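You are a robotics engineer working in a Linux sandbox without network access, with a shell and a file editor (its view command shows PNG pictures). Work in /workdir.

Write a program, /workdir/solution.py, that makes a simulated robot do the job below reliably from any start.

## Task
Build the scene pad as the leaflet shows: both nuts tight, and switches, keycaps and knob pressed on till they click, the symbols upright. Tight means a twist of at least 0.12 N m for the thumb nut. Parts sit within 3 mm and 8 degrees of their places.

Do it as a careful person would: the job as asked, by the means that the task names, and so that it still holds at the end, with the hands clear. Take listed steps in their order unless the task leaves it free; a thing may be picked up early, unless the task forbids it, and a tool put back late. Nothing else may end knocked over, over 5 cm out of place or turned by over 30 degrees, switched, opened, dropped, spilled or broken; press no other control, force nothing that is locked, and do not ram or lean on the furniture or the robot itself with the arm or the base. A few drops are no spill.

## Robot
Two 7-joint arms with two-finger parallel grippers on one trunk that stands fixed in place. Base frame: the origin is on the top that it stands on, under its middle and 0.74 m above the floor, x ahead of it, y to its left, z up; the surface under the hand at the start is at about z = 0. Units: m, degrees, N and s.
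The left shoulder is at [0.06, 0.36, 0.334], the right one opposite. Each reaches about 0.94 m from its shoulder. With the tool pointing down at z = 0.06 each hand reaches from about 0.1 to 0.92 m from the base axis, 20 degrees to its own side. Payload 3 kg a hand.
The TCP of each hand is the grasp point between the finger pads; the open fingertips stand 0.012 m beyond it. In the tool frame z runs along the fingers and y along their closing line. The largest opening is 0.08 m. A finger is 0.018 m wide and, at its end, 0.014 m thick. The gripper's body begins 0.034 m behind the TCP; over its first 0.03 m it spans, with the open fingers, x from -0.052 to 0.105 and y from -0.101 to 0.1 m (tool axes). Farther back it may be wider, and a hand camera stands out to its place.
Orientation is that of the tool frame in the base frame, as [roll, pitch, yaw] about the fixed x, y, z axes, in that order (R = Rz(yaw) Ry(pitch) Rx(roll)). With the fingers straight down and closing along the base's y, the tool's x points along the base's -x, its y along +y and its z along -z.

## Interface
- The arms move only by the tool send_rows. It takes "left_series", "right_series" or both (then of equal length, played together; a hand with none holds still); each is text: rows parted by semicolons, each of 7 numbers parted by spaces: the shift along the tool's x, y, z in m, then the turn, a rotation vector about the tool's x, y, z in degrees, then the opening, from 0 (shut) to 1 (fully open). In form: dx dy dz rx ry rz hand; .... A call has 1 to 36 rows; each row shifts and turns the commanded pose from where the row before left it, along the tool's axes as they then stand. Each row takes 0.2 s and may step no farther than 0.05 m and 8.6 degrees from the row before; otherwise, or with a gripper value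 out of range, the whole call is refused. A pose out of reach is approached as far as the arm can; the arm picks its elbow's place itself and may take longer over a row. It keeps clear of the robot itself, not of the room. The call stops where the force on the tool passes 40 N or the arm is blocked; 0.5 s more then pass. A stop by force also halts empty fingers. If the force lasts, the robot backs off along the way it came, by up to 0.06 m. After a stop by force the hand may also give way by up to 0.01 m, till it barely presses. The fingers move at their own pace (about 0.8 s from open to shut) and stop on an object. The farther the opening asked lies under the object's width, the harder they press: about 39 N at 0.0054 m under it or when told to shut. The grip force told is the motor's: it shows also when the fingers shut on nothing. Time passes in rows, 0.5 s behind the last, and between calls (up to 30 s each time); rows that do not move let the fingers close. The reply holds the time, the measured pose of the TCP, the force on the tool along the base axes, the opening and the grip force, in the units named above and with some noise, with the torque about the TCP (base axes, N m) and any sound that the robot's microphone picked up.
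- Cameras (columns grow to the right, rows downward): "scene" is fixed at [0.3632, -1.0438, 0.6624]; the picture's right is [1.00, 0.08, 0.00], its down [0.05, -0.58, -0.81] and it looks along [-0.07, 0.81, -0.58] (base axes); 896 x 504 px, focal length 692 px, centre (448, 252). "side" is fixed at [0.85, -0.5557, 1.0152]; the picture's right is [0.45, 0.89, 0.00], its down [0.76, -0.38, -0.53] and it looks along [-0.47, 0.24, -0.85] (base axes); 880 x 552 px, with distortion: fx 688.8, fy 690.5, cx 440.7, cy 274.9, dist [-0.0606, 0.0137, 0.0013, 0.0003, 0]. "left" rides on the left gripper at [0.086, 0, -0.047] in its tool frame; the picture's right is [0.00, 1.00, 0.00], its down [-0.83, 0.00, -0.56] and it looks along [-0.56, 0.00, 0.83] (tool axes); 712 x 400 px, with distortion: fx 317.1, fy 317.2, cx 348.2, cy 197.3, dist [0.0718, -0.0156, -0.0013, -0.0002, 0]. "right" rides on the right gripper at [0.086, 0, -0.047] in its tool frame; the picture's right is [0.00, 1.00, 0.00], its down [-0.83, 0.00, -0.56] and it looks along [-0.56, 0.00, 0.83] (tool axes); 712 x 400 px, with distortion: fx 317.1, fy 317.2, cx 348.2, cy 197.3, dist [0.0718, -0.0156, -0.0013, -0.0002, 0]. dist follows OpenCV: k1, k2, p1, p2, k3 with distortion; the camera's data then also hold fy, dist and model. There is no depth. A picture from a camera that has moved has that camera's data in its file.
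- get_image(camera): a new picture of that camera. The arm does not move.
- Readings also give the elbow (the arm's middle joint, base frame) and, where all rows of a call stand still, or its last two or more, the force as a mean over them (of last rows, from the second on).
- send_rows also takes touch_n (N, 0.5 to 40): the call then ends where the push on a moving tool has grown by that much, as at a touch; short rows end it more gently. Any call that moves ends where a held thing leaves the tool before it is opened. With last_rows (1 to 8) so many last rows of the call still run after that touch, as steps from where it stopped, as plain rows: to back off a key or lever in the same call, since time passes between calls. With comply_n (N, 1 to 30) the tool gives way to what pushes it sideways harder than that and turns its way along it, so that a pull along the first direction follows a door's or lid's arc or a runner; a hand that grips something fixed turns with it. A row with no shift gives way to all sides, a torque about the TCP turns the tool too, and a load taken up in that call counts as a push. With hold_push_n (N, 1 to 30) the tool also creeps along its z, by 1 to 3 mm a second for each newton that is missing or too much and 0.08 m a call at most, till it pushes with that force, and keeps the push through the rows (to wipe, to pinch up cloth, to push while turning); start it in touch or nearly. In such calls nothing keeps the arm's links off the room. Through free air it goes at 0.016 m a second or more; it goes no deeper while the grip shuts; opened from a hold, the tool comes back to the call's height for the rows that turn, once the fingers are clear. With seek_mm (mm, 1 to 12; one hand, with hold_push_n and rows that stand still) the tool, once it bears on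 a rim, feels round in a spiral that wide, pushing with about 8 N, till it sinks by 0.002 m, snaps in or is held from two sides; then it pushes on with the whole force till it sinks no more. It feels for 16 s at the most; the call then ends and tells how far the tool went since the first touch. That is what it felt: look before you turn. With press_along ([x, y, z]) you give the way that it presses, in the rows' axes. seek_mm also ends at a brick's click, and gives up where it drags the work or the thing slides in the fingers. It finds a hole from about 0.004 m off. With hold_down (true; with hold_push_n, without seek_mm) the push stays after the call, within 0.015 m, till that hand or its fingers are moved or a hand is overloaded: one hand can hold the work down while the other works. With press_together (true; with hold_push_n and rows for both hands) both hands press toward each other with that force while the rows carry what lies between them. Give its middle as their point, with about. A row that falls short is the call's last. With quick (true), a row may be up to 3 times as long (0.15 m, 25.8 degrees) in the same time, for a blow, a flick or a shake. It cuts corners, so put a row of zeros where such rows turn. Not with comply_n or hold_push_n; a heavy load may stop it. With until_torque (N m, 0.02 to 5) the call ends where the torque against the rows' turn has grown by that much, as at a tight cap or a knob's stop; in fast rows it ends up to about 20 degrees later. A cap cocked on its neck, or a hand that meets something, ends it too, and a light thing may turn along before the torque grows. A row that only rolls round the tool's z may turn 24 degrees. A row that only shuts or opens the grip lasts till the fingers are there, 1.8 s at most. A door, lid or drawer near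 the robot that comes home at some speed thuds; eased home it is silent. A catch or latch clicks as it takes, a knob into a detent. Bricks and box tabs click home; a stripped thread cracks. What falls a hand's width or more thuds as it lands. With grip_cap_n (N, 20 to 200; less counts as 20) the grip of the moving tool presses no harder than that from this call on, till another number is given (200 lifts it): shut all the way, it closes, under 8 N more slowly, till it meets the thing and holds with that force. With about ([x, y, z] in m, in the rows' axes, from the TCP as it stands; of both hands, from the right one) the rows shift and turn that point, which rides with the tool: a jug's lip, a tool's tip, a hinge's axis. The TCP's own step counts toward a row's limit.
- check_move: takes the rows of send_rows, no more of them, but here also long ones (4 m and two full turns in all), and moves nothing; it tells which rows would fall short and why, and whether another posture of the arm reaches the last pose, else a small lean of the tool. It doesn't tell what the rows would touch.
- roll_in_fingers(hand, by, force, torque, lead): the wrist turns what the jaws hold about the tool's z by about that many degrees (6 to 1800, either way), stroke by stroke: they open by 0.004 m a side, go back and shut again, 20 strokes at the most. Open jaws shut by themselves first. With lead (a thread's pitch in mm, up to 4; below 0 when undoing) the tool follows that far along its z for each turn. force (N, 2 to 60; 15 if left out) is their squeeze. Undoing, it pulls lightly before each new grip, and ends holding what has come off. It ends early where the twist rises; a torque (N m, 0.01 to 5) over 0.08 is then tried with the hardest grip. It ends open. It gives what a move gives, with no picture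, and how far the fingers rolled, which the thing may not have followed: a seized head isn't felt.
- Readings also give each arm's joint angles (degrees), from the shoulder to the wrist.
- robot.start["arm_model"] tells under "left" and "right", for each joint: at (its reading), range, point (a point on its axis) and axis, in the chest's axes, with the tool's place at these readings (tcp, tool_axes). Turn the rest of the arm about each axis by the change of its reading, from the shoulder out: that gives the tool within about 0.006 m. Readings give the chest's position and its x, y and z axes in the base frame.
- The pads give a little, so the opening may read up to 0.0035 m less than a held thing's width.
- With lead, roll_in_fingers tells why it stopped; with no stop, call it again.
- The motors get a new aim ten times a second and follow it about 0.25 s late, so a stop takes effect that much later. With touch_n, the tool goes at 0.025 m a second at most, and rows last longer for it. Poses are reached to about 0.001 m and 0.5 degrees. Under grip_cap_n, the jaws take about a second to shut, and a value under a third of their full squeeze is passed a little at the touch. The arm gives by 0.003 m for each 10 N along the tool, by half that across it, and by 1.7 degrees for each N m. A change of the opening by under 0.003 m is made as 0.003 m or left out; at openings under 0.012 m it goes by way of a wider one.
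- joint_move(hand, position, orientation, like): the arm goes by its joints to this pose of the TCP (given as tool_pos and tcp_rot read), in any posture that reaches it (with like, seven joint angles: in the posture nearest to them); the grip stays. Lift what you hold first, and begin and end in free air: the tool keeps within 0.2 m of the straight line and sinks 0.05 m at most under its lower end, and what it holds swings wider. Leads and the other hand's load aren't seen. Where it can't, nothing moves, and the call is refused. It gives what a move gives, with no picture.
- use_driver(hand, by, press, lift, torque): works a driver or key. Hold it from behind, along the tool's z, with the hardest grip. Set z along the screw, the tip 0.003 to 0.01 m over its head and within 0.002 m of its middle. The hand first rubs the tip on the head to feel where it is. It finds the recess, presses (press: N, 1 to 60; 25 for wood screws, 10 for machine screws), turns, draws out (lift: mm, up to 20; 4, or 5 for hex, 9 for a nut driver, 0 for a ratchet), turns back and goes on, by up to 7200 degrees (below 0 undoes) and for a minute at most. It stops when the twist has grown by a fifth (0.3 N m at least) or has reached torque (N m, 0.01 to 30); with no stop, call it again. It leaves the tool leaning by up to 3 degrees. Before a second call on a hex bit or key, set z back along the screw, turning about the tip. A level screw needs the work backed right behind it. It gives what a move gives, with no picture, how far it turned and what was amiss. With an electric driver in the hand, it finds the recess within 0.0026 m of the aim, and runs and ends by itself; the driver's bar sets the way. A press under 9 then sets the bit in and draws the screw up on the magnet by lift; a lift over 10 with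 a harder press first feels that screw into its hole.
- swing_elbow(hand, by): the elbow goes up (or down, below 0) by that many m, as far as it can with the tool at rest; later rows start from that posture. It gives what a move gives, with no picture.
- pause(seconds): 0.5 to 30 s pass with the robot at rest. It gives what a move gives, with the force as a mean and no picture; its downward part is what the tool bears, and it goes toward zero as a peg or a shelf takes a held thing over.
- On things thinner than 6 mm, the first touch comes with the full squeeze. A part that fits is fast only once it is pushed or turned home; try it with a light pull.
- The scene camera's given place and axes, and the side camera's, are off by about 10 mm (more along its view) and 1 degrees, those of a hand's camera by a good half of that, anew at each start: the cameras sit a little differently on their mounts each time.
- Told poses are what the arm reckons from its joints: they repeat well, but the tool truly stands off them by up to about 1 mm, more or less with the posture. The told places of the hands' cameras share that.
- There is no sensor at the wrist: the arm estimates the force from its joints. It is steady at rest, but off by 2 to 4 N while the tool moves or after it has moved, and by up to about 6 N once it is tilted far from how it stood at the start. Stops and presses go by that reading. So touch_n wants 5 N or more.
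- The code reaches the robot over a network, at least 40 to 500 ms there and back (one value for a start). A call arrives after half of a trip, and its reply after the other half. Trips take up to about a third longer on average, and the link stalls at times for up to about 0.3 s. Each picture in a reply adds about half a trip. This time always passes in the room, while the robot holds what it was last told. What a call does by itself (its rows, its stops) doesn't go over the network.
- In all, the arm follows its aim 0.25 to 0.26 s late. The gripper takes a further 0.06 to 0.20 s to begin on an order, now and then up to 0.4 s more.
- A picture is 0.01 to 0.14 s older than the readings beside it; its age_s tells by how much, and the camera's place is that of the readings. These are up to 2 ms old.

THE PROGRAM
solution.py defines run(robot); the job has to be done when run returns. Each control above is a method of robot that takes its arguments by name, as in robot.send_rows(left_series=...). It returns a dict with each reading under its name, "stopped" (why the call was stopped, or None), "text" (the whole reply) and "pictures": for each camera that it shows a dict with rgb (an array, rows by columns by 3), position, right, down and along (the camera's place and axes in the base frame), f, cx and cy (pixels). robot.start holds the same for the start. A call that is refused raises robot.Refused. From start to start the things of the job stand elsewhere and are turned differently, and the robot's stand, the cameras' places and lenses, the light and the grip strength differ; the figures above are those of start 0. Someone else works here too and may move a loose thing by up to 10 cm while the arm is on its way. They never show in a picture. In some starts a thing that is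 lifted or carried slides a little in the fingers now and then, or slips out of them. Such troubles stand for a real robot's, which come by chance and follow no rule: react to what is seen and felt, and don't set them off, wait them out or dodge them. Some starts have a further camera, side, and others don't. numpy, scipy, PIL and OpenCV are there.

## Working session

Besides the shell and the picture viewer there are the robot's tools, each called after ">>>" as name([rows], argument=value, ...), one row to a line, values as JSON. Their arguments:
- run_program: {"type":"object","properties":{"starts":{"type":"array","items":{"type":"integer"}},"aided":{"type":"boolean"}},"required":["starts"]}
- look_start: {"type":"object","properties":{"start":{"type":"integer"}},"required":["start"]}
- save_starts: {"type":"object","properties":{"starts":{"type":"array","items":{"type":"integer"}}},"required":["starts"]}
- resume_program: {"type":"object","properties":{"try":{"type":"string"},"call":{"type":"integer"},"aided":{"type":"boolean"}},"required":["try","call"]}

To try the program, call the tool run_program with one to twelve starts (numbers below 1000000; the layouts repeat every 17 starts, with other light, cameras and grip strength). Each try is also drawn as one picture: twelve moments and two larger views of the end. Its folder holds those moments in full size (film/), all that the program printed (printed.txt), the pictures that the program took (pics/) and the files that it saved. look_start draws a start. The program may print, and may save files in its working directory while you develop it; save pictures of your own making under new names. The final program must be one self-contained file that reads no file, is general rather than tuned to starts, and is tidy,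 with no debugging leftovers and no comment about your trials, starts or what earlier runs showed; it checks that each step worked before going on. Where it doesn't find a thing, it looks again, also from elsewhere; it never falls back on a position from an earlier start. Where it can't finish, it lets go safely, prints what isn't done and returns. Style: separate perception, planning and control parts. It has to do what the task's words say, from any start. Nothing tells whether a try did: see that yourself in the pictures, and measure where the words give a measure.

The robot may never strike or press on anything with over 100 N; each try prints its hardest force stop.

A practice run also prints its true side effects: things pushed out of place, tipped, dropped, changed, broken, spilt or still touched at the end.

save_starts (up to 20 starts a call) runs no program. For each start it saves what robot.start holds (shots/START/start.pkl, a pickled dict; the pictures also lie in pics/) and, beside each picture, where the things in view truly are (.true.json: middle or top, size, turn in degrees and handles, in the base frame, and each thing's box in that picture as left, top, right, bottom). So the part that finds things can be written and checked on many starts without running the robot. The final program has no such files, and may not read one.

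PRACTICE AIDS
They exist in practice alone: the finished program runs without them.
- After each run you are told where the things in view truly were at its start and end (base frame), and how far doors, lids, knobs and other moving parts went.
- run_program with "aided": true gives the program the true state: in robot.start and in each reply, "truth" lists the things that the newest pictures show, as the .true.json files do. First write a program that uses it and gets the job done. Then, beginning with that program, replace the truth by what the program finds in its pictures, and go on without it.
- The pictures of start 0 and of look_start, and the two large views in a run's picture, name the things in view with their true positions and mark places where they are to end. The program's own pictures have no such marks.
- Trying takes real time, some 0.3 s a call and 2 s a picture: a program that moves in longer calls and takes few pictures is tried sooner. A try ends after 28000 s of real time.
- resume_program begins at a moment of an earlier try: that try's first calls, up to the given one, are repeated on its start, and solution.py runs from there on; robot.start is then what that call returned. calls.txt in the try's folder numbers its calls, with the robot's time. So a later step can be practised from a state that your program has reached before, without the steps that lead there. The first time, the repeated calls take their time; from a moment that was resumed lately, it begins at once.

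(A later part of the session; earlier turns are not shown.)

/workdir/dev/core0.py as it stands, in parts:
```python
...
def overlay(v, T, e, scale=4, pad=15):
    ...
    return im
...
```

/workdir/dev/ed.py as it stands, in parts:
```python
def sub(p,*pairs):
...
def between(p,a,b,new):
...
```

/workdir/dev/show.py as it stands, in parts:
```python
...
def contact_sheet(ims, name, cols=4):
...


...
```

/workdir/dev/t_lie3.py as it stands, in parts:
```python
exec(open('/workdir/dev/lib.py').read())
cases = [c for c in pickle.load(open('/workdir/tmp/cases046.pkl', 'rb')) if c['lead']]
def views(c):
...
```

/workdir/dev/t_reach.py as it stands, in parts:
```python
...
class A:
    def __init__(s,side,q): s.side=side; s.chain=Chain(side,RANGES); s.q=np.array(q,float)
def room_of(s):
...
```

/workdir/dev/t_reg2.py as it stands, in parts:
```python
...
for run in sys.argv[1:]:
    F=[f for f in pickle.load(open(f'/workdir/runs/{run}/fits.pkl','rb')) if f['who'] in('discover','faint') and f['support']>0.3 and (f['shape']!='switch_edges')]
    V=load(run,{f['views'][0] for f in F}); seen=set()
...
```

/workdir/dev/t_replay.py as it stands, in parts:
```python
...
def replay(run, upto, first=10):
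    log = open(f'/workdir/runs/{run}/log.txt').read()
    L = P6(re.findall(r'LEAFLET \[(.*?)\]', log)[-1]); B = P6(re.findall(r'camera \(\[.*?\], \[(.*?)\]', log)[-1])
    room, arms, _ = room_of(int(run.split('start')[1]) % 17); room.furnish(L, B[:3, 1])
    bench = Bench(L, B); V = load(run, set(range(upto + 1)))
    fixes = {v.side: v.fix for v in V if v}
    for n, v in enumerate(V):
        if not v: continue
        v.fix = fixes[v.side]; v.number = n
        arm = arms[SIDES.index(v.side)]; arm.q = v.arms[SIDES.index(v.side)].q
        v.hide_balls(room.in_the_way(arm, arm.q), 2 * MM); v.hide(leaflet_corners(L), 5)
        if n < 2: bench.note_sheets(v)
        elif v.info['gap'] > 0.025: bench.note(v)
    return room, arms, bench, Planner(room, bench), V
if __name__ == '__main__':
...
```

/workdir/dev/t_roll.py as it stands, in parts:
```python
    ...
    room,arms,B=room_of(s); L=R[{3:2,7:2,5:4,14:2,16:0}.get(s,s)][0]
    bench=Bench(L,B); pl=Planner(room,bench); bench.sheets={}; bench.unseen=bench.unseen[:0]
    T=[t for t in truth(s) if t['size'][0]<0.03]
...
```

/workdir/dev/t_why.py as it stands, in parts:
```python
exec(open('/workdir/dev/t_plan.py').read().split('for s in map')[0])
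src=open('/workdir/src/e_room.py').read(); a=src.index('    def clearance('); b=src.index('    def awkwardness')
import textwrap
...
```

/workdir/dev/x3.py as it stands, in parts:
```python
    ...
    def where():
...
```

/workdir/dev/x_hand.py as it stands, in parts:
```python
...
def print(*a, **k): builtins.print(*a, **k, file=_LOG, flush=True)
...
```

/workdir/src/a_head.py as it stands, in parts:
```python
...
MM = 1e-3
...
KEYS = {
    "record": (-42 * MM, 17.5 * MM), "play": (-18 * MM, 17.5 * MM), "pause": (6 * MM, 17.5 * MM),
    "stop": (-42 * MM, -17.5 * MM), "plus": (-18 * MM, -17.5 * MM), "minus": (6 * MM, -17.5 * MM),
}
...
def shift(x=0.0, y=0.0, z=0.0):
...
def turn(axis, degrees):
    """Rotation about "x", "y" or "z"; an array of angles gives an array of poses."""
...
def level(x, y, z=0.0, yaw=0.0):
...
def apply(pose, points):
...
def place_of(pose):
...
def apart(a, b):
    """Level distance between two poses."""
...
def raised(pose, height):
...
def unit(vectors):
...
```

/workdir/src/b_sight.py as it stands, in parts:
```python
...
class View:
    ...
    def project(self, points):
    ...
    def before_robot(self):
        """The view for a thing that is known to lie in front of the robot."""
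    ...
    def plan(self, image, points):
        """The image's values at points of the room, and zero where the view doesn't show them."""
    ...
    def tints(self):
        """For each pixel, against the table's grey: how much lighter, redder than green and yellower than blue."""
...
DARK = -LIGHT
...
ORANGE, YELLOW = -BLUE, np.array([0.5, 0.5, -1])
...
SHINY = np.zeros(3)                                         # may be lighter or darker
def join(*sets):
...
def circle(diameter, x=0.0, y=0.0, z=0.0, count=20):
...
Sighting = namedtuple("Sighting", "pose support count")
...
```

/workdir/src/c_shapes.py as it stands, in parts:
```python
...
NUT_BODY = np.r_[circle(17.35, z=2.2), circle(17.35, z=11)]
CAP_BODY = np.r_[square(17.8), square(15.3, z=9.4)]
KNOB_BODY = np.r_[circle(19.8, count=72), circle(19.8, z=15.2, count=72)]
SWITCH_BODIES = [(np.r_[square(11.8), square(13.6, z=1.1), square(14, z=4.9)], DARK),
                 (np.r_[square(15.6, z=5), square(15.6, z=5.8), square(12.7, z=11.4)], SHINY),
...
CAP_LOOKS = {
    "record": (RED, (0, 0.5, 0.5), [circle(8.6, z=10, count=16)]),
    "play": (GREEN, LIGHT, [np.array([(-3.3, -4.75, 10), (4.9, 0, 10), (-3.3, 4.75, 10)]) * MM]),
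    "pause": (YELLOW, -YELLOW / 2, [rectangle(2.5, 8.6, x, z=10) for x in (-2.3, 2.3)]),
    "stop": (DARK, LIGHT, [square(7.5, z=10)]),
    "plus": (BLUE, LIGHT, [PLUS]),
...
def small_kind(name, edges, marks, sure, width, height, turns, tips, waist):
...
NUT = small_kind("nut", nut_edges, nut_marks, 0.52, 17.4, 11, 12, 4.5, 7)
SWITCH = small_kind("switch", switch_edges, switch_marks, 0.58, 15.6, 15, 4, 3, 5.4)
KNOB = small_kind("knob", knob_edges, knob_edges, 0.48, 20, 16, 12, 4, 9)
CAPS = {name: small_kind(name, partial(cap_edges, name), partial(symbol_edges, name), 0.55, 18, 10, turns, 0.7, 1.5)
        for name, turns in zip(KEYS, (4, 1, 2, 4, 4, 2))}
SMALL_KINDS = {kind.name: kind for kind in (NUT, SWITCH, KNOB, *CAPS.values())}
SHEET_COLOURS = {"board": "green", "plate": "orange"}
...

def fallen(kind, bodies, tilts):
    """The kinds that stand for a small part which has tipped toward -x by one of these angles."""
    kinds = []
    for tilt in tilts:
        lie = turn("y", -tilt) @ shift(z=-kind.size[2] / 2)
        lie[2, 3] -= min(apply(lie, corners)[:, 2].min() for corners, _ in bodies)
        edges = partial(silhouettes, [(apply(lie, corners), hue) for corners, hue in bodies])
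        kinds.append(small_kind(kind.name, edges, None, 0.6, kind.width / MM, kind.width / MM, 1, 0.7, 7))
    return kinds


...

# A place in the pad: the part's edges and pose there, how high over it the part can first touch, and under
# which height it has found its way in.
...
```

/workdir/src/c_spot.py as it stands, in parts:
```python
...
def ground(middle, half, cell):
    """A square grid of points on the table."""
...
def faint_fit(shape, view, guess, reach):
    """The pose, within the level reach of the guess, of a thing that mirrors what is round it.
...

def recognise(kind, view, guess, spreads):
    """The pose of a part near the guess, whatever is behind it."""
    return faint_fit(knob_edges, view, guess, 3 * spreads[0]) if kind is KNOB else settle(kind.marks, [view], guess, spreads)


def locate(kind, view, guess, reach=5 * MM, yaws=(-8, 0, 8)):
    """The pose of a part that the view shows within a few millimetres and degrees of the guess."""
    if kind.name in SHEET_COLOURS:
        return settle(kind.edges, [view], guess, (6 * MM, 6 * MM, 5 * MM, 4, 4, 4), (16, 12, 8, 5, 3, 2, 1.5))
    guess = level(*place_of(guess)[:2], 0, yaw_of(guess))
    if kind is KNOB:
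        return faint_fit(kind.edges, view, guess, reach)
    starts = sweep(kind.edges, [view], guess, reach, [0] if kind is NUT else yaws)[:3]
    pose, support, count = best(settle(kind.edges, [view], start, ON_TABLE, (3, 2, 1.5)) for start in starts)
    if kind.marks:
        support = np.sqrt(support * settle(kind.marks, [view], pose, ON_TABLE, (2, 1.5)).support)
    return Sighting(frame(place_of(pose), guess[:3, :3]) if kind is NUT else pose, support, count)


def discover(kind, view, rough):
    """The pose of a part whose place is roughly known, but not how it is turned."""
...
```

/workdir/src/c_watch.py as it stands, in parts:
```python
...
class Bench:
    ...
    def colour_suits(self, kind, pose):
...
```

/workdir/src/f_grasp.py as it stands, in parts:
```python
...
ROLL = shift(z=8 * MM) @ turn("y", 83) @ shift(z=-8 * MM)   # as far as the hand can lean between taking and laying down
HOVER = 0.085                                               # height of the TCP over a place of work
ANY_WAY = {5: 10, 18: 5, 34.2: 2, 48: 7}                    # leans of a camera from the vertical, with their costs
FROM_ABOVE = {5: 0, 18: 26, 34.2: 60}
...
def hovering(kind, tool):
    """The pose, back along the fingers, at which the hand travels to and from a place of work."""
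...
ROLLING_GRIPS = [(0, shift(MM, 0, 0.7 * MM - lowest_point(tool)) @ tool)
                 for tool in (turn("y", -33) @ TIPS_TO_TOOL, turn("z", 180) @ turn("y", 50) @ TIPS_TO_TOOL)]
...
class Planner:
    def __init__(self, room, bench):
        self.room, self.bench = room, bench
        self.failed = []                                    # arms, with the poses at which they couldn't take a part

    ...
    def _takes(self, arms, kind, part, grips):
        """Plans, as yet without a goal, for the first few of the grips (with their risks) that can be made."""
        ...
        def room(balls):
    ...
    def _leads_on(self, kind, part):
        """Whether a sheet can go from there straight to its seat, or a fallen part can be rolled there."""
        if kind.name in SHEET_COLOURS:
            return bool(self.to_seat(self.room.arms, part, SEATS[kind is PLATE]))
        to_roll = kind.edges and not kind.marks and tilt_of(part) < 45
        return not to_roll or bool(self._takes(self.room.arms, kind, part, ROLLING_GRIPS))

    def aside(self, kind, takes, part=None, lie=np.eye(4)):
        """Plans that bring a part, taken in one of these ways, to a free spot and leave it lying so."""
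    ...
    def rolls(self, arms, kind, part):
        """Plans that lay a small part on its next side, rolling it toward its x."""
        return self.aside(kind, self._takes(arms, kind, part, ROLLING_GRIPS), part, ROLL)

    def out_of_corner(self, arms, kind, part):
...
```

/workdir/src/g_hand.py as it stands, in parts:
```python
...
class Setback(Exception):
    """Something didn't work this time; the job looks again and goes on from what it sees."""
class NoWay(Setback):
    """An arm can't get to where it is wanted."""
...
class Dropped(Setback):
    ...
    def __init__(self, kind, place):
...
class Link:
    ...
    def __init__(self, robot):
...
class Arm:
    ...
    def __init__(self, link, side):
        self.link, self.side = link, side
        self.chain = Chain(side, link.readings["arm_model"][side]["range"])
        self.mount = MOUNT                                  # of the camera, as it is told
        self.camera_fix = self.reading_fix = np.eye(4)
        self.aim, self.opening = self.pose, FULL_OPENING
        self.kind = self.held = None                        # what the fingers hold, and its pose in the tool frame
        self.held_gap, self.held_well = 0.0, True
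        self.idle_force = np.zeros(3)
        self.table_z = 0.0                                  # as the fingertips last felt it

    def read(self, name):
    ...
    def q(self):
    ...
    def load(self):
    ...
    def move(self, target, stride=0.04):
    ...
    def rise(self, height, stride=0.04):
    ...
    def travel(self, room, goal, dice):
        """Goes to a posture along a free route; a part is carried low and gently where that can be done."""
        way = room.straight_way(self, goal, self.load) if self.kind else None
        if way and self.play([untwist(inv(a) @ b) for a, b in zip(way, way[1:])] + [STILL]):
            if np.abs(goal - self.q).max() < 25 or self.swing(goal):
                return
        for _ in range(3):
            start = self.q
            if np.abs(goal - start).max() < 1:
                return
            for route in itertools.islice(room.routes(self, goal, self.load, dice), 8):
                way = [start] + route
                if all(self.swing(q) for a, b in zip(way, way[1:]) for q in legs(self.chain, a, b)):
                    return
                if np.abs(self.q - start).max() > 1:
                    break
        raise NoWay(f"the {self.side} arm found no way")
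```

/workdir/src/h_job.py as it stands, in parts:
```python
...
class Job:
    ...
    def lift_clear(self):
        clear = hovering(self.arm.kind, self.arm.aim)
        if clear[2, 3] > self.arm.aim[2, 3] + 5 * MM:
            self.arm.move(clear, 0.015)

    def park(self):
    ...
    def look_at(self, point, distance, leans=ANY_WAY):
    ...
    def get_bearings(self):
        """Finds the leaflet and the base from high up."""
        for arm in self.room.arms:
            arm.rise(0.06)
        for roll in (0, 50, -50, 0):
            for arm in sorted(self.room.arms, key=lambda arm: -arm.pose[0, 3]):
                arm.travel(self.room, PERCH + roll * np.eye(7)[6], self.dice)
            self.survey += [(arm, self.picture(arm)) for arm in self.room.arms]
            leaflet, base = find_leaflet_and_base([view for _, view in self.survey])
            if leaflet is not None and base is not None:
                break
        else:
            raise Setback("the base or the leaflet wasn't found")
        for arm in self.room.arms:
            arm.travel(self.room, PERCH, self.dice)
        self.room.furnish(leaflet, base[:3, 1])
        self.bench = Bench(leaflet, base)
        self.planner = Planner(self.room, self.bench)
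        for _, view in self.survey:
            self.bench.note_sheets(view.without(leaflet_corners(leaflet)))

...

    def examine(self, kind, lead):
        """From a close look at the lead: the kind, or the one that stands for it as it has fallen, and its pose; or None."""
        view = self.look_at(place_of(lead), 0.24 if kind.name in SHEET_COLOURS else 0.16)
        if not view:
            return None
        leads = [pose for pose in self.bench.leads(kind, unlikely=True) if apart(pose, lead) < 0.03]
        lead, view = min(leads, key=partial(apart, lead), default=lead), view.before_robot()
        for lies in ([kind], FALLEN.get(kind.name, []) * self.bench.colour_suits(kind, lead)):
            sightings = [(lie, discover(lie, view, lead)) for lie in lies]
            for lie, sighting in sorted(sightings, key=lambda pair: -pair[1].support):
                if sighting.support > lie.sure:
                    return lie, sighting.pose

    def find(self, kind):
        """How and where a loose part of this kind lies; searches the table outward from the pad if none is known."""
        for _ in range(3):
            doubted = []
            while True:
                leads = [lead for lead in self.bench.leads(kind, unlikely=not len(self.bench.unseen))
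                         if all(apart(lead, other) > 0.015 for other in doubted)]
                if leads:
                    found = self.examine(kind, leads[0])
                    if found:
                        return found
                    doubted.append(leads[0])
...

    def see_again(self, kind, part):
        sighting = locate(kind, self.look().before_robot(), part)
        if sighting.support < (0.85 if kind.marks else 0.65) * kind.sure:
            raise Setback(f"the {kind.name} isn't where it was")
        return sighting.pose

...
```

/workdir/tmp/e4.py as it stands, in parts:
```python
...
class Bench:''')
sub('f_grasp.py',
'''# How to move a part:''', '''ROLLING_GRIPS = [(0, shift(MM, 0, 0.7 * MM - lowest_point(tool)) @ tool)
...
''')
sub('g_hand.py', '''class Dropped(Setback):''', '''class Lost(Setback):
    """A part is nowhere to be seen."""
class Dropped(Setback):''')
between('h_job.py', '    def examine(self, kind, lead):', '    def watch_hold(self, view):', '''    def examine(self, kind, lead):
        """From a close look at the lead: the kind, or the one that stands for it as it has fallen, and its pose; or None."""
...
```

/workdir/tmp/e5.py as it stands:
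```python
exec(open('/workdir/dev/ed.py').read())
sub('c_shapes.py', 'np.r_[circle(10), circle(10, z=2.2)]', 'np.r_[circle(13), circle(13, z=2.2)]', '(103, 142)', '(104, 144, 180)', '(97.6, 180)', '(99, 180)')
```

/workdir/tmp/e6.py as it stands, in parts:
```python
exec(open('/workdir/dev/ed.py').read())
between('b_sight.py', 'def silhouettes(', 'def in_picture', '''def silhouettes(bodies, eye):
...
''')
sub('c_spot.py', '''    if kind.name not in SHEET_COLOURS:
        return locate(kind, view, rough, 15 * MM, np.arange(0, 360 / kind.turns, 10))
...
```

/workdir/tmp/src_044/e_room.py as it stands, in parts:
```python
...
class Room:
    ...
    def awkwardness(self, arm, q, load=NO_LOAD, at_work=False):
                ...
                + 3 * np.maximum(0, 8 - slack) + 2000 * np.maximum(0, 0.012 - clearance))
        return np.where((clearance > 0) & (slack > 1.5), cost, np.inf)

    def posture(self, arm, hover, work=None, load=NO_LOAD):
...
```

View /workdir/tmp/v2.png

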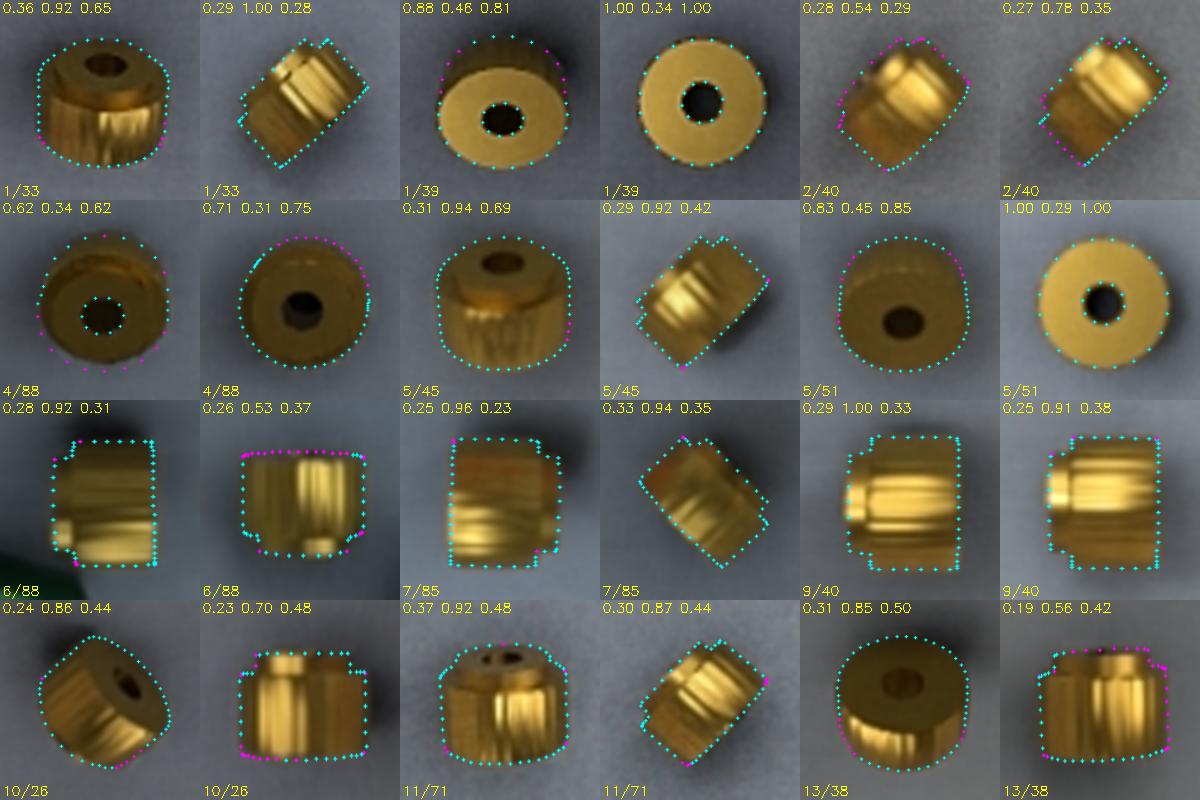

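View /workdir/tmp/v.png

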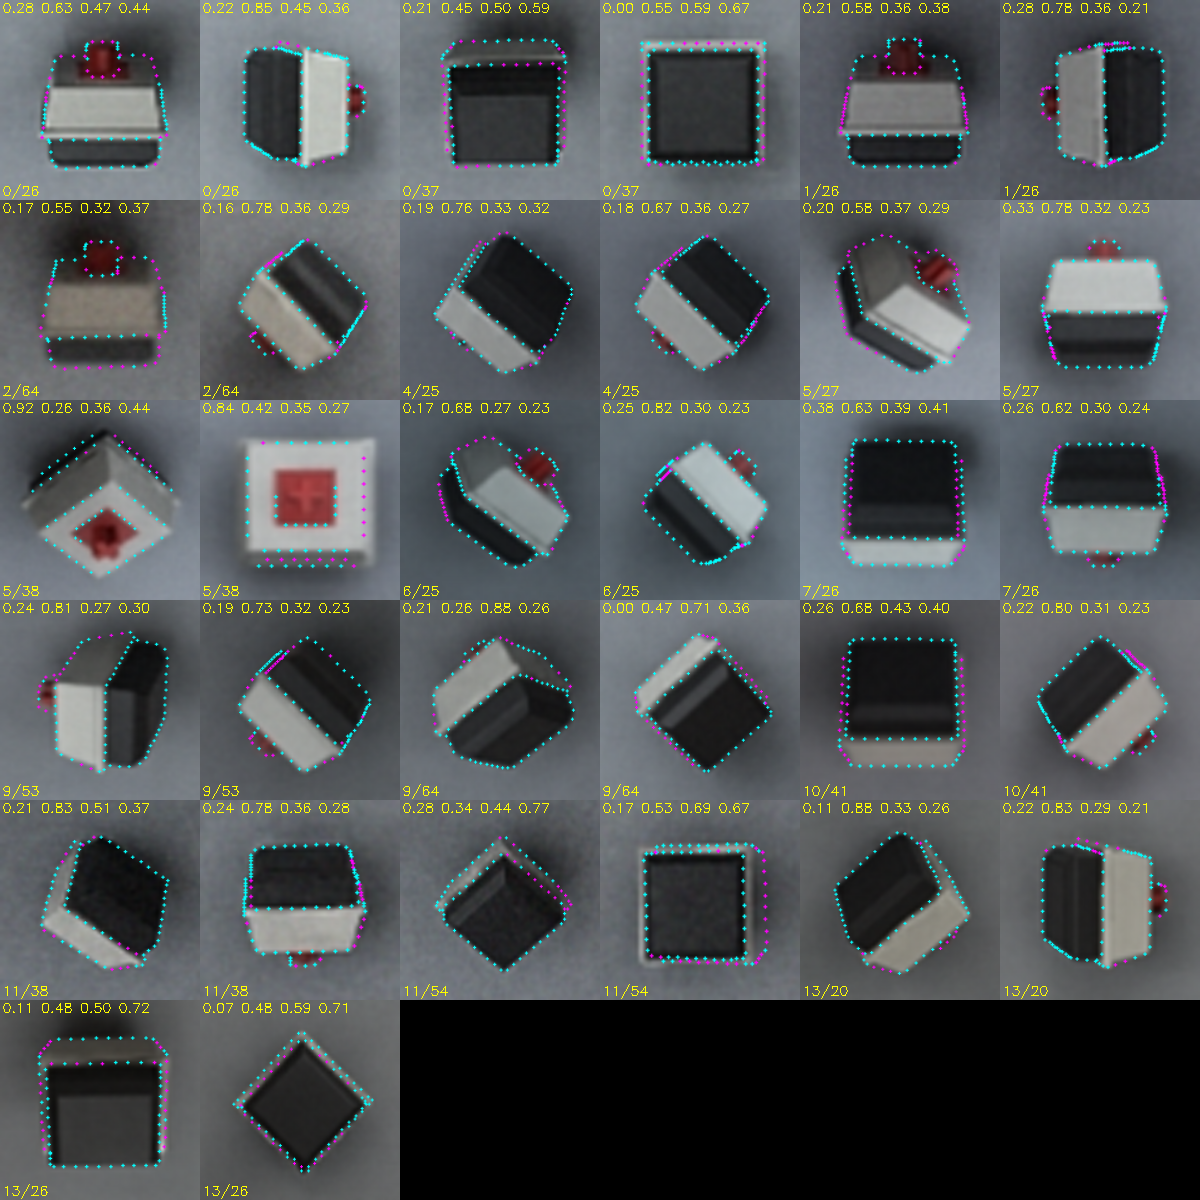

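```bash
cd /workdir; cat > tmp/e7.py <<'E'
exec(open('/workdir/dev/ed.py').read())
sub('c_shapes.py', '''SWITCH_BODIES = [''', '''NUT_BODIES = [(NUT_BODY, YELLOW), (np.r_[circle(13), circle(13, z=2.2)], YELLOW), (np.r_[circle(5.6, z=-0.1), circle(5.6)], DARK)]
SWITCH_BODIES = [''')
between('c_shapes.py', 'def fallen(', '# A place in the pad', '''def fallen(kind, edges, turns, sure=0.6):
    """Stands for a small part that has tipped over toward -x."""
    return small_kind(kind.name, edges, None, sure, kind.width / MM, kind.width / MM, turns, 0.7, 7)


def tipped(kind, bodies, tilts):
    """The fallen kinds for a part made of these bodies, which can rest at these angles."""
    kinds = []
    for tilt in tilts:
        lie = turn("y", -tilt) @ shift(z=-kind.size[2] / 2)
        lie[2, 3] -= min(apply(lie, corners)[:, 2].min() for corners, _ in bodies)
        edges = partial(silhouettes, [(apply(lie, corners), hue) for corners, hue in bodies])
        kinds.append(fallen(kind, edges, max(kind.turns, 4) if tilt == 180 else 1))
    return kinds


KNOB_ON_SIDE = fallen(KNOB, knob_edges, 2, 0.3)
FALLEN = {"switch": tipped(SWITCH, SWITCH_BODIES, (104, 144, 180)), "nut": tipped(NUT, NUT_BODIES, (90, 180)),
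          "knob": [KNOB_ON_SIDE, fallen(KNOB, knob_edges, 12, 0.4)],
          **{name: tipped(CAPS[name], [(CAP_BODY, CAP_LOOKS[name][0])], (99, 180)) for name in KEYS}}


''')
sub('c_spot.py', '''def recognise(kind, view''', '''def ribbed_fit(view, guess):
    """The pose of a knob on its side, from its ribs as they show from above. Which end is its top stays open."""
    grid = ground(place_of(guess), 0.03, 0.3 * MM) + (0, 0, 0.016)
    down, across = np.gradient(view.plan(cv2.GaussianBlur(view.tints[..., 0], (0, 0), 0.5), grid))
    grain = (across + 1j * down) ** 2
    grain = gaussian_filter(grain / (np.abs(grain) + 0.012 ** 2), 17)
    strength = np.abs(grain)
    peak = np.unravel_index(strength.argmax(), strength.shape)
    weights = np.maximum(strength - 0.5 * strength[peak], 0) * (norm(grid - grid[peak], axis=2) < 0.016) + 1e-9
    middle = np.average(grid.reshape(-1, 3), 0, weights.ravel())
    from_above = unit(place_of(view.camera) - middle)[2] > 0.92
    return Sighting(level(*middle[:2], 0, np.angle(grain[peak], deg=True) / 2 + 90), strength[peak] * from_above, 0)


def locate_knob(kind, view, guess, reach):
    """Upside down, the knob looks as it does upright but for its dark hole."""
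    if kind is KNOB_ON_SIDE:
        return ribbed_fit(view, guess)
    pose, support, count = faint_fit(kind.edges, view, guess, reach)
    middle, ring = (view.plan(view.tints[..., 0], apply(pose, circle(diameter, z=16))[None]).mean() for diameter in (2.5, 13))
    return Sighting(pose, support * ((middle > ring - 0.4) == (kind is KNOB)), count)


def recognise(kind, view''', '''    if kind is KNOB:
        return faint_fit(kind.edges, view, guess, reach)
''', '''    if kind.name == "knob":
        return locate_knob(kind, view, guess, reach)
''')
sub('f_grasp.py', '''    def __init__(self, room, bench):
        self.room, self.bench = room, bench
''', '''    def __init__(self, room, bench, dice):
        self.room, self.bench, self.dice = room, bench, dice
''', 'self._takes(self.room.arms, kind, part, ROLLING_GRIPS)', 'self._takes(self.room.arms, kind, raised(part, -2 * MM), ROLLING_GRIPS)',
'''        """Plans that lay a small part on its next side, rolling it toward its x."""
        return self.aside(kind, self._takes(arms, kind, part, ROLLING_GRIPS), part, ROLL)
''', '''        """Plans that lay a fallen part on its next side, rolling it toward its x or any way that looks the same."""
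        for spin in turn("z", self.dice.permutation(kind.turns) * 360 / kind.turns):
            plans = self.aside(kind, self._takes(arms, kind, part @ spin, ROLLING_GRIPS), part, ROLL)
            if plans:
                return [plan._replace(grip=spin @ plan.grip, goal=plan.goal @ inv(spin)) for plan in plans]
        return []
''')
sub('e_room.py', '''        return np.where((clearance > 0) & (slack > 1.5), cost, np.inf)
''', '''        barred = (cdist(q[:, :6], arm.barred[:, :6], "chebyshev") < 10).any(1)
        return np.where((clearance > 0) & (slack > 1.5) & ~barred, cost, np.inf)
''')
sub('g_hand.py', '''        self.idle_force = np.zeros(3)
''', '''        self.barred = np.zeros((0, 7))                      # postures to which no way was found
        self.idle_force = np.zeros(3)
''', '''        raise NoWay(f"the {self.side} arm found no way")''', '''        self.barred = np.r_[self.barred, [goal]]
        raise NoWay(f"the {self.side} arm found no way")''')
sub('h_job.py', 'Planner(self.room, self.bench)', 'Planner(self.room, self.bench, self.dice)',
'''        clear = hovering(self.arm.kind, self.arm.aim)
        if clear[2, 3] > self.arm.aim[2, 3] + 5 * MM:
            self.arm.move(clear, 0.015)
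''', '''        """Draws the hand back along its fingers, or straight up if the arm can't follow that."""
        arm, clear = self.arm, hovering(self.arm.kind, self.arm.aim)
        with suppress(NoWay):
            if clear[2, 3] > arm.aim[2, 3] + 5 * MM:
                arm.move(clear, 0.015)
        if arm.aim[2, 3] < HOVER - 0.01:
            arm.rise(HOVER - arm.aim[2, 3], 0.015)
''', '''        if sighting.support < (0.85 if kind.marks else 0.65) * kind.sure:
            raise Setback(f"the {kind.name} isn't where it was")
''', '''        if kind.marks is None:                              # a fallen part shows badly from the side
            return sighting.pose if sighting.support > kind.sure and kind.name != "knob" else part
        if sighting.support < 0.85 * kind.sure:
            raise Setback(f"the {kind.name} isn't where it was")
''')
between('h_job.py', '    def examine(', '    def find(self', '''    def examine(self, kind, lead):
        """From close looks at the lead: the kind, or the one that stands for it as it has fallen, and its pose; or None."""
        found, margin = None, 0.0
        for leans in (ANY_WAY, FROM_ABOVE):
            view = self.look_at(place_of(lead), 0.24 if kind.name in SHEET_COLOURS else 0.16, leans)
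            if not view:
                break
            leads = [pose for pose in self.bench.leads(kind, unlikely=True) if apart(pose, lead) < 0.03]
            lead, view = min(leads, key=partial(apart, lead), default=lead), view.before_robot()
            lies = FALLEN.get(kind.name, []) * self.bench.colour_suits(kind, lead)
            for lie in [kind] + lies:
                sighting = discover(lie, view, lead)
                if sighting.support - lie.sure > margin:
                    found, margin = (lie, sighting.pose), sighting.support - lie.sure
                if lie is kind and margin > 0.2:
                    break
            if margin > 0.12 or not lies:
                break
        return found

''')
E
python tmp/e7.py; sed -i 's/s.q=np.array(q,float)/s.q=np.array(q,float); s.barred=np.zeros((0,7))/' dev/t_reach.py; sed -i 's/Planner(room, bench)/Planner(room, bench, np.random.default_rng(0))/; s/Planner(room,bench)/Planner(room,bench,np.random.default_rng(0))/' dev/t_replay.py dev/t_roll.py
cat > dev/t_lie5.py <<'E'
exec(open('/workdir/dev/t_lie3.py').read().split("if __name__")[0])
ims = []
for c in cases:
    if c['name'] not in sys.argv[1:]: continue
    out = []
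    for v in views(c):
        S = [discover(k, v, level(*c['lead'])) for k in [SMALL_KINDS[c['name']]] + FALLEN[c['name']]]
        out.append(' '.join('%.2f' % x.support for x in S))
        if c['name'] == 'knob' and v.info is not None:
            body = apply(turn('y', -90) @ shift(z=-0.008), KNOB_BODY) + (0, 0, 0.01)
            im = overlay(v, S[1].pose, partial(silhouettes, [(body, SHINY)]), 3, 14); ims.append(cv2.resize(im, (200, 200)))
    print(c['run'], c['n'], c['name'], c['what'], c['true'], ' | '.join(out))
if ims: contact_sheet(ims, '/workdir/tmp/v.png', 6)
E
python dev/t_lie5.py knob nut
```

```text
046_start1 33 nut toppled [(90, 9.0)] 0.36 0.94 0.50 | 0.29 0.81 0.29
046_start1 39 nut inverted [(0, 6.0)] 0.88 0.46 0.61 | 1.00 0.34 1.00
046_start2 28 knob toppled [] 0.39 0.00 0.00 | 0.67 0.37 0.00
046_start2 40 nut toppled [(90, 9.0)] 0.28 0.50 0.27 | 0.27 0.76 0.24
046_start4 42 knob toppled [] 0.53 0.51 0.00 | 0.93 0.47 0.00
046_start4 88 nut toppled [(180, 6.0)] 0.62 0.37 0.77 | 0.71 0.31 0.84
046_start5 45 nut toppled [] 0.31 0.96 0.58 | 0.29 0.75 0.34
046_start5 51 nut inverted [] 0.83 0.54 0.65 | 1.00 0.31 1.00
046_start6 40 knob toppled [] 0.42 0.00 0.00 | 0.65 0.51 0.00
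046_start6 88 nut toppled [] 0.28 0.92 0.24 | 0.26 0.53 0.31
046_start7 85 nut toppled [(90, 9.0)] 0.25 0.96 0.26 | 0.33 0.77 0.21
046_start7 91 nut back [(0, 6.0)] 0.83 0.41 0.65
046_start8 34 knob toppled [] 0.38 0.00 0.00 | 0.56 0.44 0.00
046_start9 28 knob toppled [] 0.30 0.00 0.00 | 0.70 0.49 0.00
046_start9 40 nut toppled [(90, 9.0)] 0.29 1.00 0.34 | 0.25 0.91 0.28
046_start10 26 nut toppled [(90, 9.0)] 0.24 0.86 0.35 | 0.23 0.63 0.38
046_start10 59 knob toppled [] 0.54 0.00 0.00 | 0.83 0.51 0.00
046_start11 26 knob toppled [] 0.32 0.00 0.00 | 0.71 0.32 0.00
046_start11 71 nut toppled [(90, 9.0)] 0.37 0.92 0.41 | 0.30 0.72 0.30
046_start13 38 nut toppled [(90, 9.0)] 0.31 0.85 0.40 | 0.19 0.53 0.28
```

View /workdir/tmp/v.png

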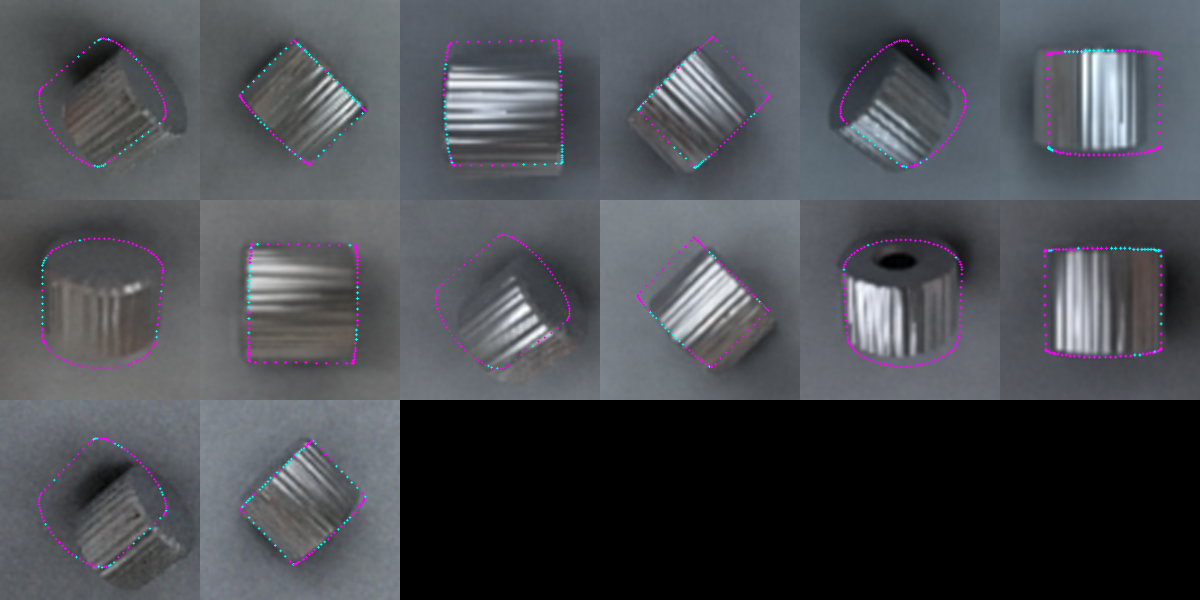

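```bash
cd /workdir; cat > dev/t_knob2.py <<'E'
exec(open('/workdir/dev/t_lie3.py').read().split("if __name__")[0])
def stats(v, guess, reach):
    s = faint_fit(knob_edges, v, guess, reach)
    mid, ring = (v.plan(v.tints[..., 0], apply(s.pose, circle(d, z=16, count=40))[None]) for d in (2.5, 12))
    lean = np.degrees(np.arccos(unit(place_of(v.camera) - place_of(guess))[2]))
    r = ribbed_fit(v, guess)
    return 'faint %.2f std %.3f hole %.2f lean %.0f ribs %.2f' % (s.support, ring.std(), mid.mean() - ring.mean(), lean, r.support)
for c in cases:
    if c['name'] == 'knob':
        print('SIDE', ' | '.join(stats(v, level(*c['lead']), 15 * MM) for v in views(c)))
import os
for d in sorted(glob.glob('/workdir/runs/04[1-6]_*')):
    if not os.path.exists(d + '/fits.pkl'): continue
    run = os.path.basename(d); side = {c['n'] for c in cases if c['run'] == run and c['name'] == 'knob'}
    F = [f for f in pickle.load(open(d + '/fits.pkl', 'rb')) if f['who'] == 'discover' and f['shape'] == 'knob_edges' and f['views'][0] not in side]
    F = list({f['views'][0]: f for f in F}.values())[:4]
    V = load(run, {f['views'][0] for f in F}) if F else []
    for f in F: print(run, f['views'][0], stats(V[f['views'][0]], f['guess'], 15 * MM))
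E
python dev/t_knob2.py | sort -k4 -n | cut -c1-120
```

```text
SIDE faint 0.30 std 0.072 hole -0.03 lean 32 ribs 0.00 | faint 0.70 std 0.305 hole 0.05 lean 3 ribs 0.49
SIDE faint 0.32 std 0.103 hole -0.21 lean 30 ribs 0.00 | faint 0.71 std 0.170 hole -0.09 lean 6 ribs 0.32
SIDE faint 0.38 std 0.124 hole 0.03 lean 34 ribs 0.00 | faint 0.56 std 0.224 hole -0.19 lean 3 ribs 0.44
SIDE faint 0.39 std 0.107 hole -0.07 lean 31 ribs 0.00 | faint 0.67 std 0.184 hole -0.12 lean 2 ribs 0.37
SIDE faint 0.42 std 0.212 hole 0.11 lean 32 ribs 0.00 | faint 0.65 std 0.332 hole -0.16 lean 7 ribs 0.51
SIDE faint 0.53 std 0.088 hole -0.01 lean 17 ribs 0.51 | faint 0.93 std 0.278 hole -0.25 lean 5 ribs 0.47
SIDE faint 0.54 std 0.382 hole -0.06 lean 33 ribs 0.00 | faint 0.83 std 0.407 hole 0.08 lean 5 ribs 0.51Traceback (most recent call last):
  File "/workdir/dev/t_knob2.py", line 18, in <module>
    for f in F: print(run, f['views'][0], stats(V[f['views'][0]], f['guess'], 15 * MM))
                                                ~^^^^^^^^^^^^^^^
IndexError: list index out of range
```

```bash
cd /workdir; sed -i 's/    for f in F: print(run/    for f in F:\n      if f["views"][0] < len(V): print(run/' dev/t_knob2.py; python dev/t_knob2.py | grep -v SIDE | sort -k4 -n | cut -c1-120
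```

```text
046_start9 16 faint 0.21 std 0.261 hole -0.03 lean 36 ribs 0.00
046_start2 16 faint 0.25 std 0.054 hole -0.03 lean 31 ribs 0.00
044_start34 176 faint 0.29 std 0.080 hole 0.05 lean 32 ribs 0.00
046_start9 17 faint 0.31 std 0.672 hole 0.08 lean 36 ribs 0.00
045_start30 196 faint 0.32 std 0.539 hole -0.52 lean 33 ribs 0.00
043_start26 58 faint 0.33 std 0.046 hole -0.08 lean 18 ribs 0.39
046_start1 44 faint 0.34 std 0.298 hole 0.28 lean 32 ribs 0.00
045_start30 203 faint 0.35 std 0.339 hole 0.49 lean 32 ribs 0.00
045_start30 210 faint 0.37 std 0.292 hole 0.13 lean 34 ribs 0.00
046_start1 42 faint 0.37 std 0.656 hole -0.00 lean 46 ribs 0.00
043_start26 57 faint 0.38 std 0.111 hole -0.08 lean 18 ribs 0.00
045_start30 217 faint 0.38 std 0.193 hole 0.07 lean 34 ribs 0.00
043_start26 59 faint 0.39 std 0.602 hole -0.02 lean 32 ribs 0.00
046_start11 15 faint 0.40 std 0.106 hole -0.10 lean 33 ribs 0.00
043_start26 56 faint 0.41 std 0.147 hole 0.06 lean 5 ribs 0.58
046_start1 47 faint 0.41 std 0.060 hole -0.02 lean 15 ribs 0.43
043_start22 70 faint 0.44 std 0.077 hole -0.03 lean 34 ribs 0.00
046_start1 41 faint 0.46 std 0.314 hole -0.50 lean 32 ribs 0.00
046_start0 63 faint 0.50 std 0.142 hole 0.01 lean 34 ribs 0.00
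046_start13 47 faint 0.52 std 0.142 hole -0.05 lean 37 ribs 0.00
043_start12 72 faint 0.57 std 0.284 hole 0.05 lean 34 ribs 0.00
046_start5 53 faint 0.61 std 0.087 hole -0.05 lean 31 ribs 0.00
043_start12 76 faint 0.63 std 0.090 hole -0.05 lean 35 ribs 0.00
046_start9 18 faint 0.65 std 0.101 hole -0.09 lean 18 ribs 0.00
044_start33 194 faint 0.67 std 0.064 hole -0.02 lean 31 ribs 0.00
043_start14 81 faint 0.69 std 0.269 hole -0.15 lean 17 ribs 0.16
046_start4 32 faint 0.72 std 0.246 hole -0.06 lean 14 ribs 0.16
043_start19 57 faint 0.75 std 0.179 hole 0.14 lean 48 ribs 0.00
043_start23 91 faint 0.76 std 0.119 hole -0.05 lean 33 ribs 0.00
043_start25 75 faint 0.77 std 0.137 hole -0.07 lean 32 ribs 0.00
043_start25 79 faint 0.79 std 0.192 hole -0.11 lean 34 ribs 0.00
046_start11 16 faint 0.79 std 0.082 hole -0.04 lean 31 ribs 0.00
043_start22 67 faint 0.80 std 0.165 hole 0.11 lean 34 ribs 0.00
044_start30 185 faint 0.84 std 0.117 hole -0.11 lean 15 ribs 0.20
043_start20 55 faint 0.85 std 0.236 hole -0.03 lean 19 ribs 0.31
044_start33 189 faint 0.85 std 0.084 hole -0.02 lean 33 ribs 0.00
043_start18 62 faint 0.88 std 0.261 hole 0.13 lean 33 ribs 0.00
043_start23 82 faint 0.93 std 0.332 hole 0.19 lean 33 ribs 0.00
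044_start37 149 faint 0.94 std 0.296 hole 0.02 lean 16 ribs 0.29
046_start8 24 faint 0.94 std 0.273 hole 0.12 lean 33 ribs 0.00
043_start24 67 faint 0.96 std 0.153 hole -0.12 lean 32 ribs 0.00
044_start34 182 faint 0.97 std 0.078 hole -0.02 lean 35 ribs 0.00
043_start14 72 faint 1.00 std 0.203 hole 0.16 lean 6 ribs 0.15
043_start19 62 faint 1.00 std 0.162 hole -0.01 lean 33 ribs 0.00
046_start7 28 faint 1.03 std 0.175 hole -0.14 lean 33 ribs 0.00
046_start2 17 faint 1.07 std 0.152 hole 0.14 lean 47 ribs 0.00
043_start18 57 faint 1.16 std 0.310 hole 0.15 lean 5 ribs 0.34
044_start38 185 faint 1.20 std 0.065 hole 0.06 lean 50 ribs 0.00
043_start14 76 faint 1.21 std 0.275 hole 0.07 lean 4 ribs 0.19
044_start30 175 faint 1.25 std 0.320 hole -0.08 lean 4 ribs 0.25
046_start6 30 faint 1.29 std 0.142 hole -0.06 lean 32 ribs 0.00
046_start10 47 faint 1.48 std 0.313 hole 0.14 lean 4 ribs 0.17
044_start30 180 faint 1.54 std 0.296 hole 0.14 lean 3 ribs 0.21
044_start34 177 faint 1.97 std 0.158 hole 0.11 lean 2 ribs 0.16
```

```bash
cd /workdir; cat > dev/t_knob3.py <<'E'
exec(open('/workdir/dev/lib.py').read())
ims = []
for run, n in [('043_start18', 57), ('043_start20', 55), ('044_start37', 149), ('044_start30', 175), ('046_start10', 47), ('043_start14', 72), ('043_start26', 56), ('043_start26', 58), ('046_start1', 47), ('046_start0', 63), ('046_start13', 47), ('043_start12', 72)]:
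    f = [f for f in pickle.load(open(f'/workdir/runs/{run}/fits.pkl', 'rb')) if f['who'] == 'discover' and f['shape'] == 'knob_edges' and f['views'][0] == n][-1]
    v = load(run, {n})[n]; u = v.project(place_of(f['guess'])[None] + (0, 0, 0.008))[0]
    im = cv2.resize(cv2.getRectSubPix(v.rgb, (80, 80), tuple(map(float, u))), (200, 200), interpolation=cv2.INTER_CUBIC).clip(0, 255).astype(np.uint8)
    cv2.putText(im, f"{run}/{n}", (2, 12), 0, 0.45, (255, 255, 0)); ims.append(im)
contact_sheet(ims, '/workdir/tmp/v.png', 6)
E
python dev/t_knob3.py
```

```text
(no output)
```

View /workdir/tmp/v.png

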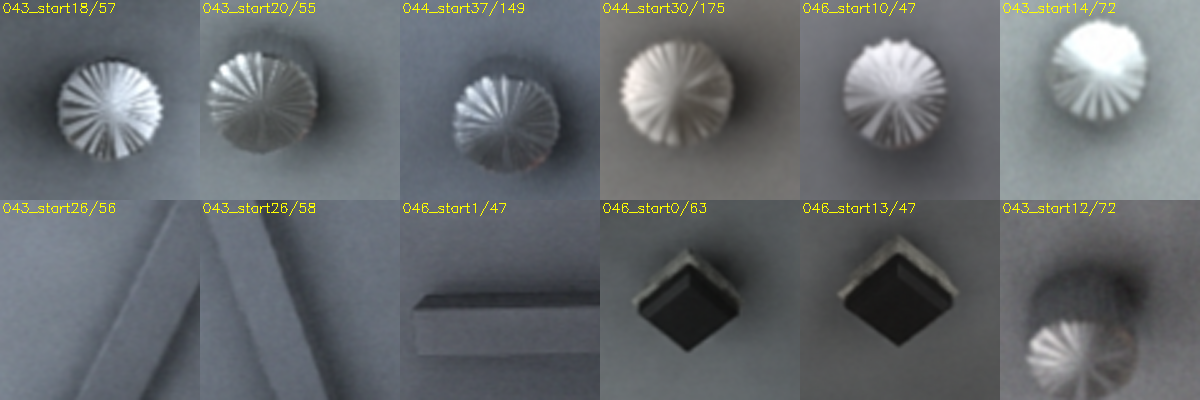

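```bash
cd /workdir; cat > dev/t_knob4.py <<'E'
exec(open('/workdir/dev/t_lie3.py').read().split("if __name__")[0])
side = [(v, level(*c['lead'])) for c in cases if c['name'] == 'knob' for v in views(c)[1:]]
def get(L):
    out = []
    for run, n in L:
        f = [f for f in pickle.load(open(f'/workdir/runs/{run}/fits.pkl', 'rb')) if f['who'] == 'discover' and f['shape'] == 'knob_edges' and f['views'][0] == n][-1]
        out.append((load(run, {n})[n], f['guess']))
    return out
up = get([('043_start18', 57), ('043_start20', 55), ('044_start37', 149), ('044_start30', 175), ('046_start10', 47), ('043_start14', 72), ('044_start30', 185), ('044_start30', 180)])
rails = get([('043_start26', 56), ('043_start26', 58), ('046_start1', 47)])
def score(view, guess, blur, floor, window, fine=0.5):
    grid = ground(place_of(guess), 0.03, 0.3 * MM) + (0, 0, 0.016)
    light = view.tints[..., 0]
    down, across = np.gradient(view.plan(cv2.GaussianBlur(light, (0, 0), fine) - cv2.GaussianBlur(light, (0, 0), blur), grid))
    grain = (across + 1j * down) ** 2
    grain = gaussian_filter(grain / (np.abs(grain) + floor ** 2), window)
    return np.abs(grain).max()
for fine, blur in ((0.5, 1.5), (0.8, 1.5), (0.5, 3)):
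  for floor in (0.004, 0.008, 0.016):
    for window in (17, 24):
        S = [np.array([score(v, g, blur, floor, window, fine) for v, g in G]) for G in (side, up, rails)]
        print(fine, blur, floor, window, 'side %.2f..%.2f up %.2f rails %.2f ratio %.2f' % (S[0].min(), S[0].max(), S[1].max(), S[2].max(), S[0].min() / max(S[1].max(), S[2].max())))
E
python dev/t_knob4.py
```

```text
0.5 1.5 0.004 17 side 0.43..0.60 up 0.22 rails 0.37 ratio 1.16
0.5 1.5 0.004 24 side 0.28..0.39 up 0.19 rails 0.31 ratio 0.91
0.5 1.5 0.008 17 side 0.41..0.56 up 0.18 rails 0.33 ratio 1.26
0.5 1.5 0.008 24 side 0.27..0.37 up 0.16 rails 0.27 ratio 0.98
0.5 1.5 0.016 17 side 0.36..0.50 up 0.11 rails 0.25 ratio 1.47
0.5 1.5 0.016 24 side 0.24..0.33 up 0.10 rails 0.21 ratio 1.14
0.8 1.5 0.004 17 side 0.41..0.55 up 0.23 rails 0.39 ratio 1.05
0.8 1.5 0.004 24 side 0.26..0.36 up 0.21 rails 0.32 ratio 0.80
0.8 1.5 0.008 17 side 0.36..0.50 up 0.15 rails 0.30 ratio 1.18
0.8 1.5 0.008 24 side 0.23..0.32 up 0.13 rails 0.25 ratio 0.90
0.8 1.5 0.016 17 side 0.27..0.42 up 0.11 rails 0.19 ratio 1.44
0.8 1.5 0.016 24 side 0.17..0.27 up 0.06 rails 0.16 ratio 1.09
0.5 3 0.004 17 side 0.40..0.59 up 0.34 rails 0.46 ratio 0.87
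0.5 3 0.004 24 side 0.26..0.38 up 0.30 rails 0.41 ratio 0.63
0.5 3 0.008 17 side 0.39..0.57 up 0.29 rails 0.43 ratio 0.90
0.5 3 0.008 24 side 0.25..0.37 up 0.25 rails 0.38 ratio 0.65
0.5 3 0.016 17 side 0.35..0.52 up 0.20 rails 0.36 ratio 0.98
0.5 3 0.016 24 side 0.22..0.33 up 0.18 rails 0.31 ratio 0.72
```

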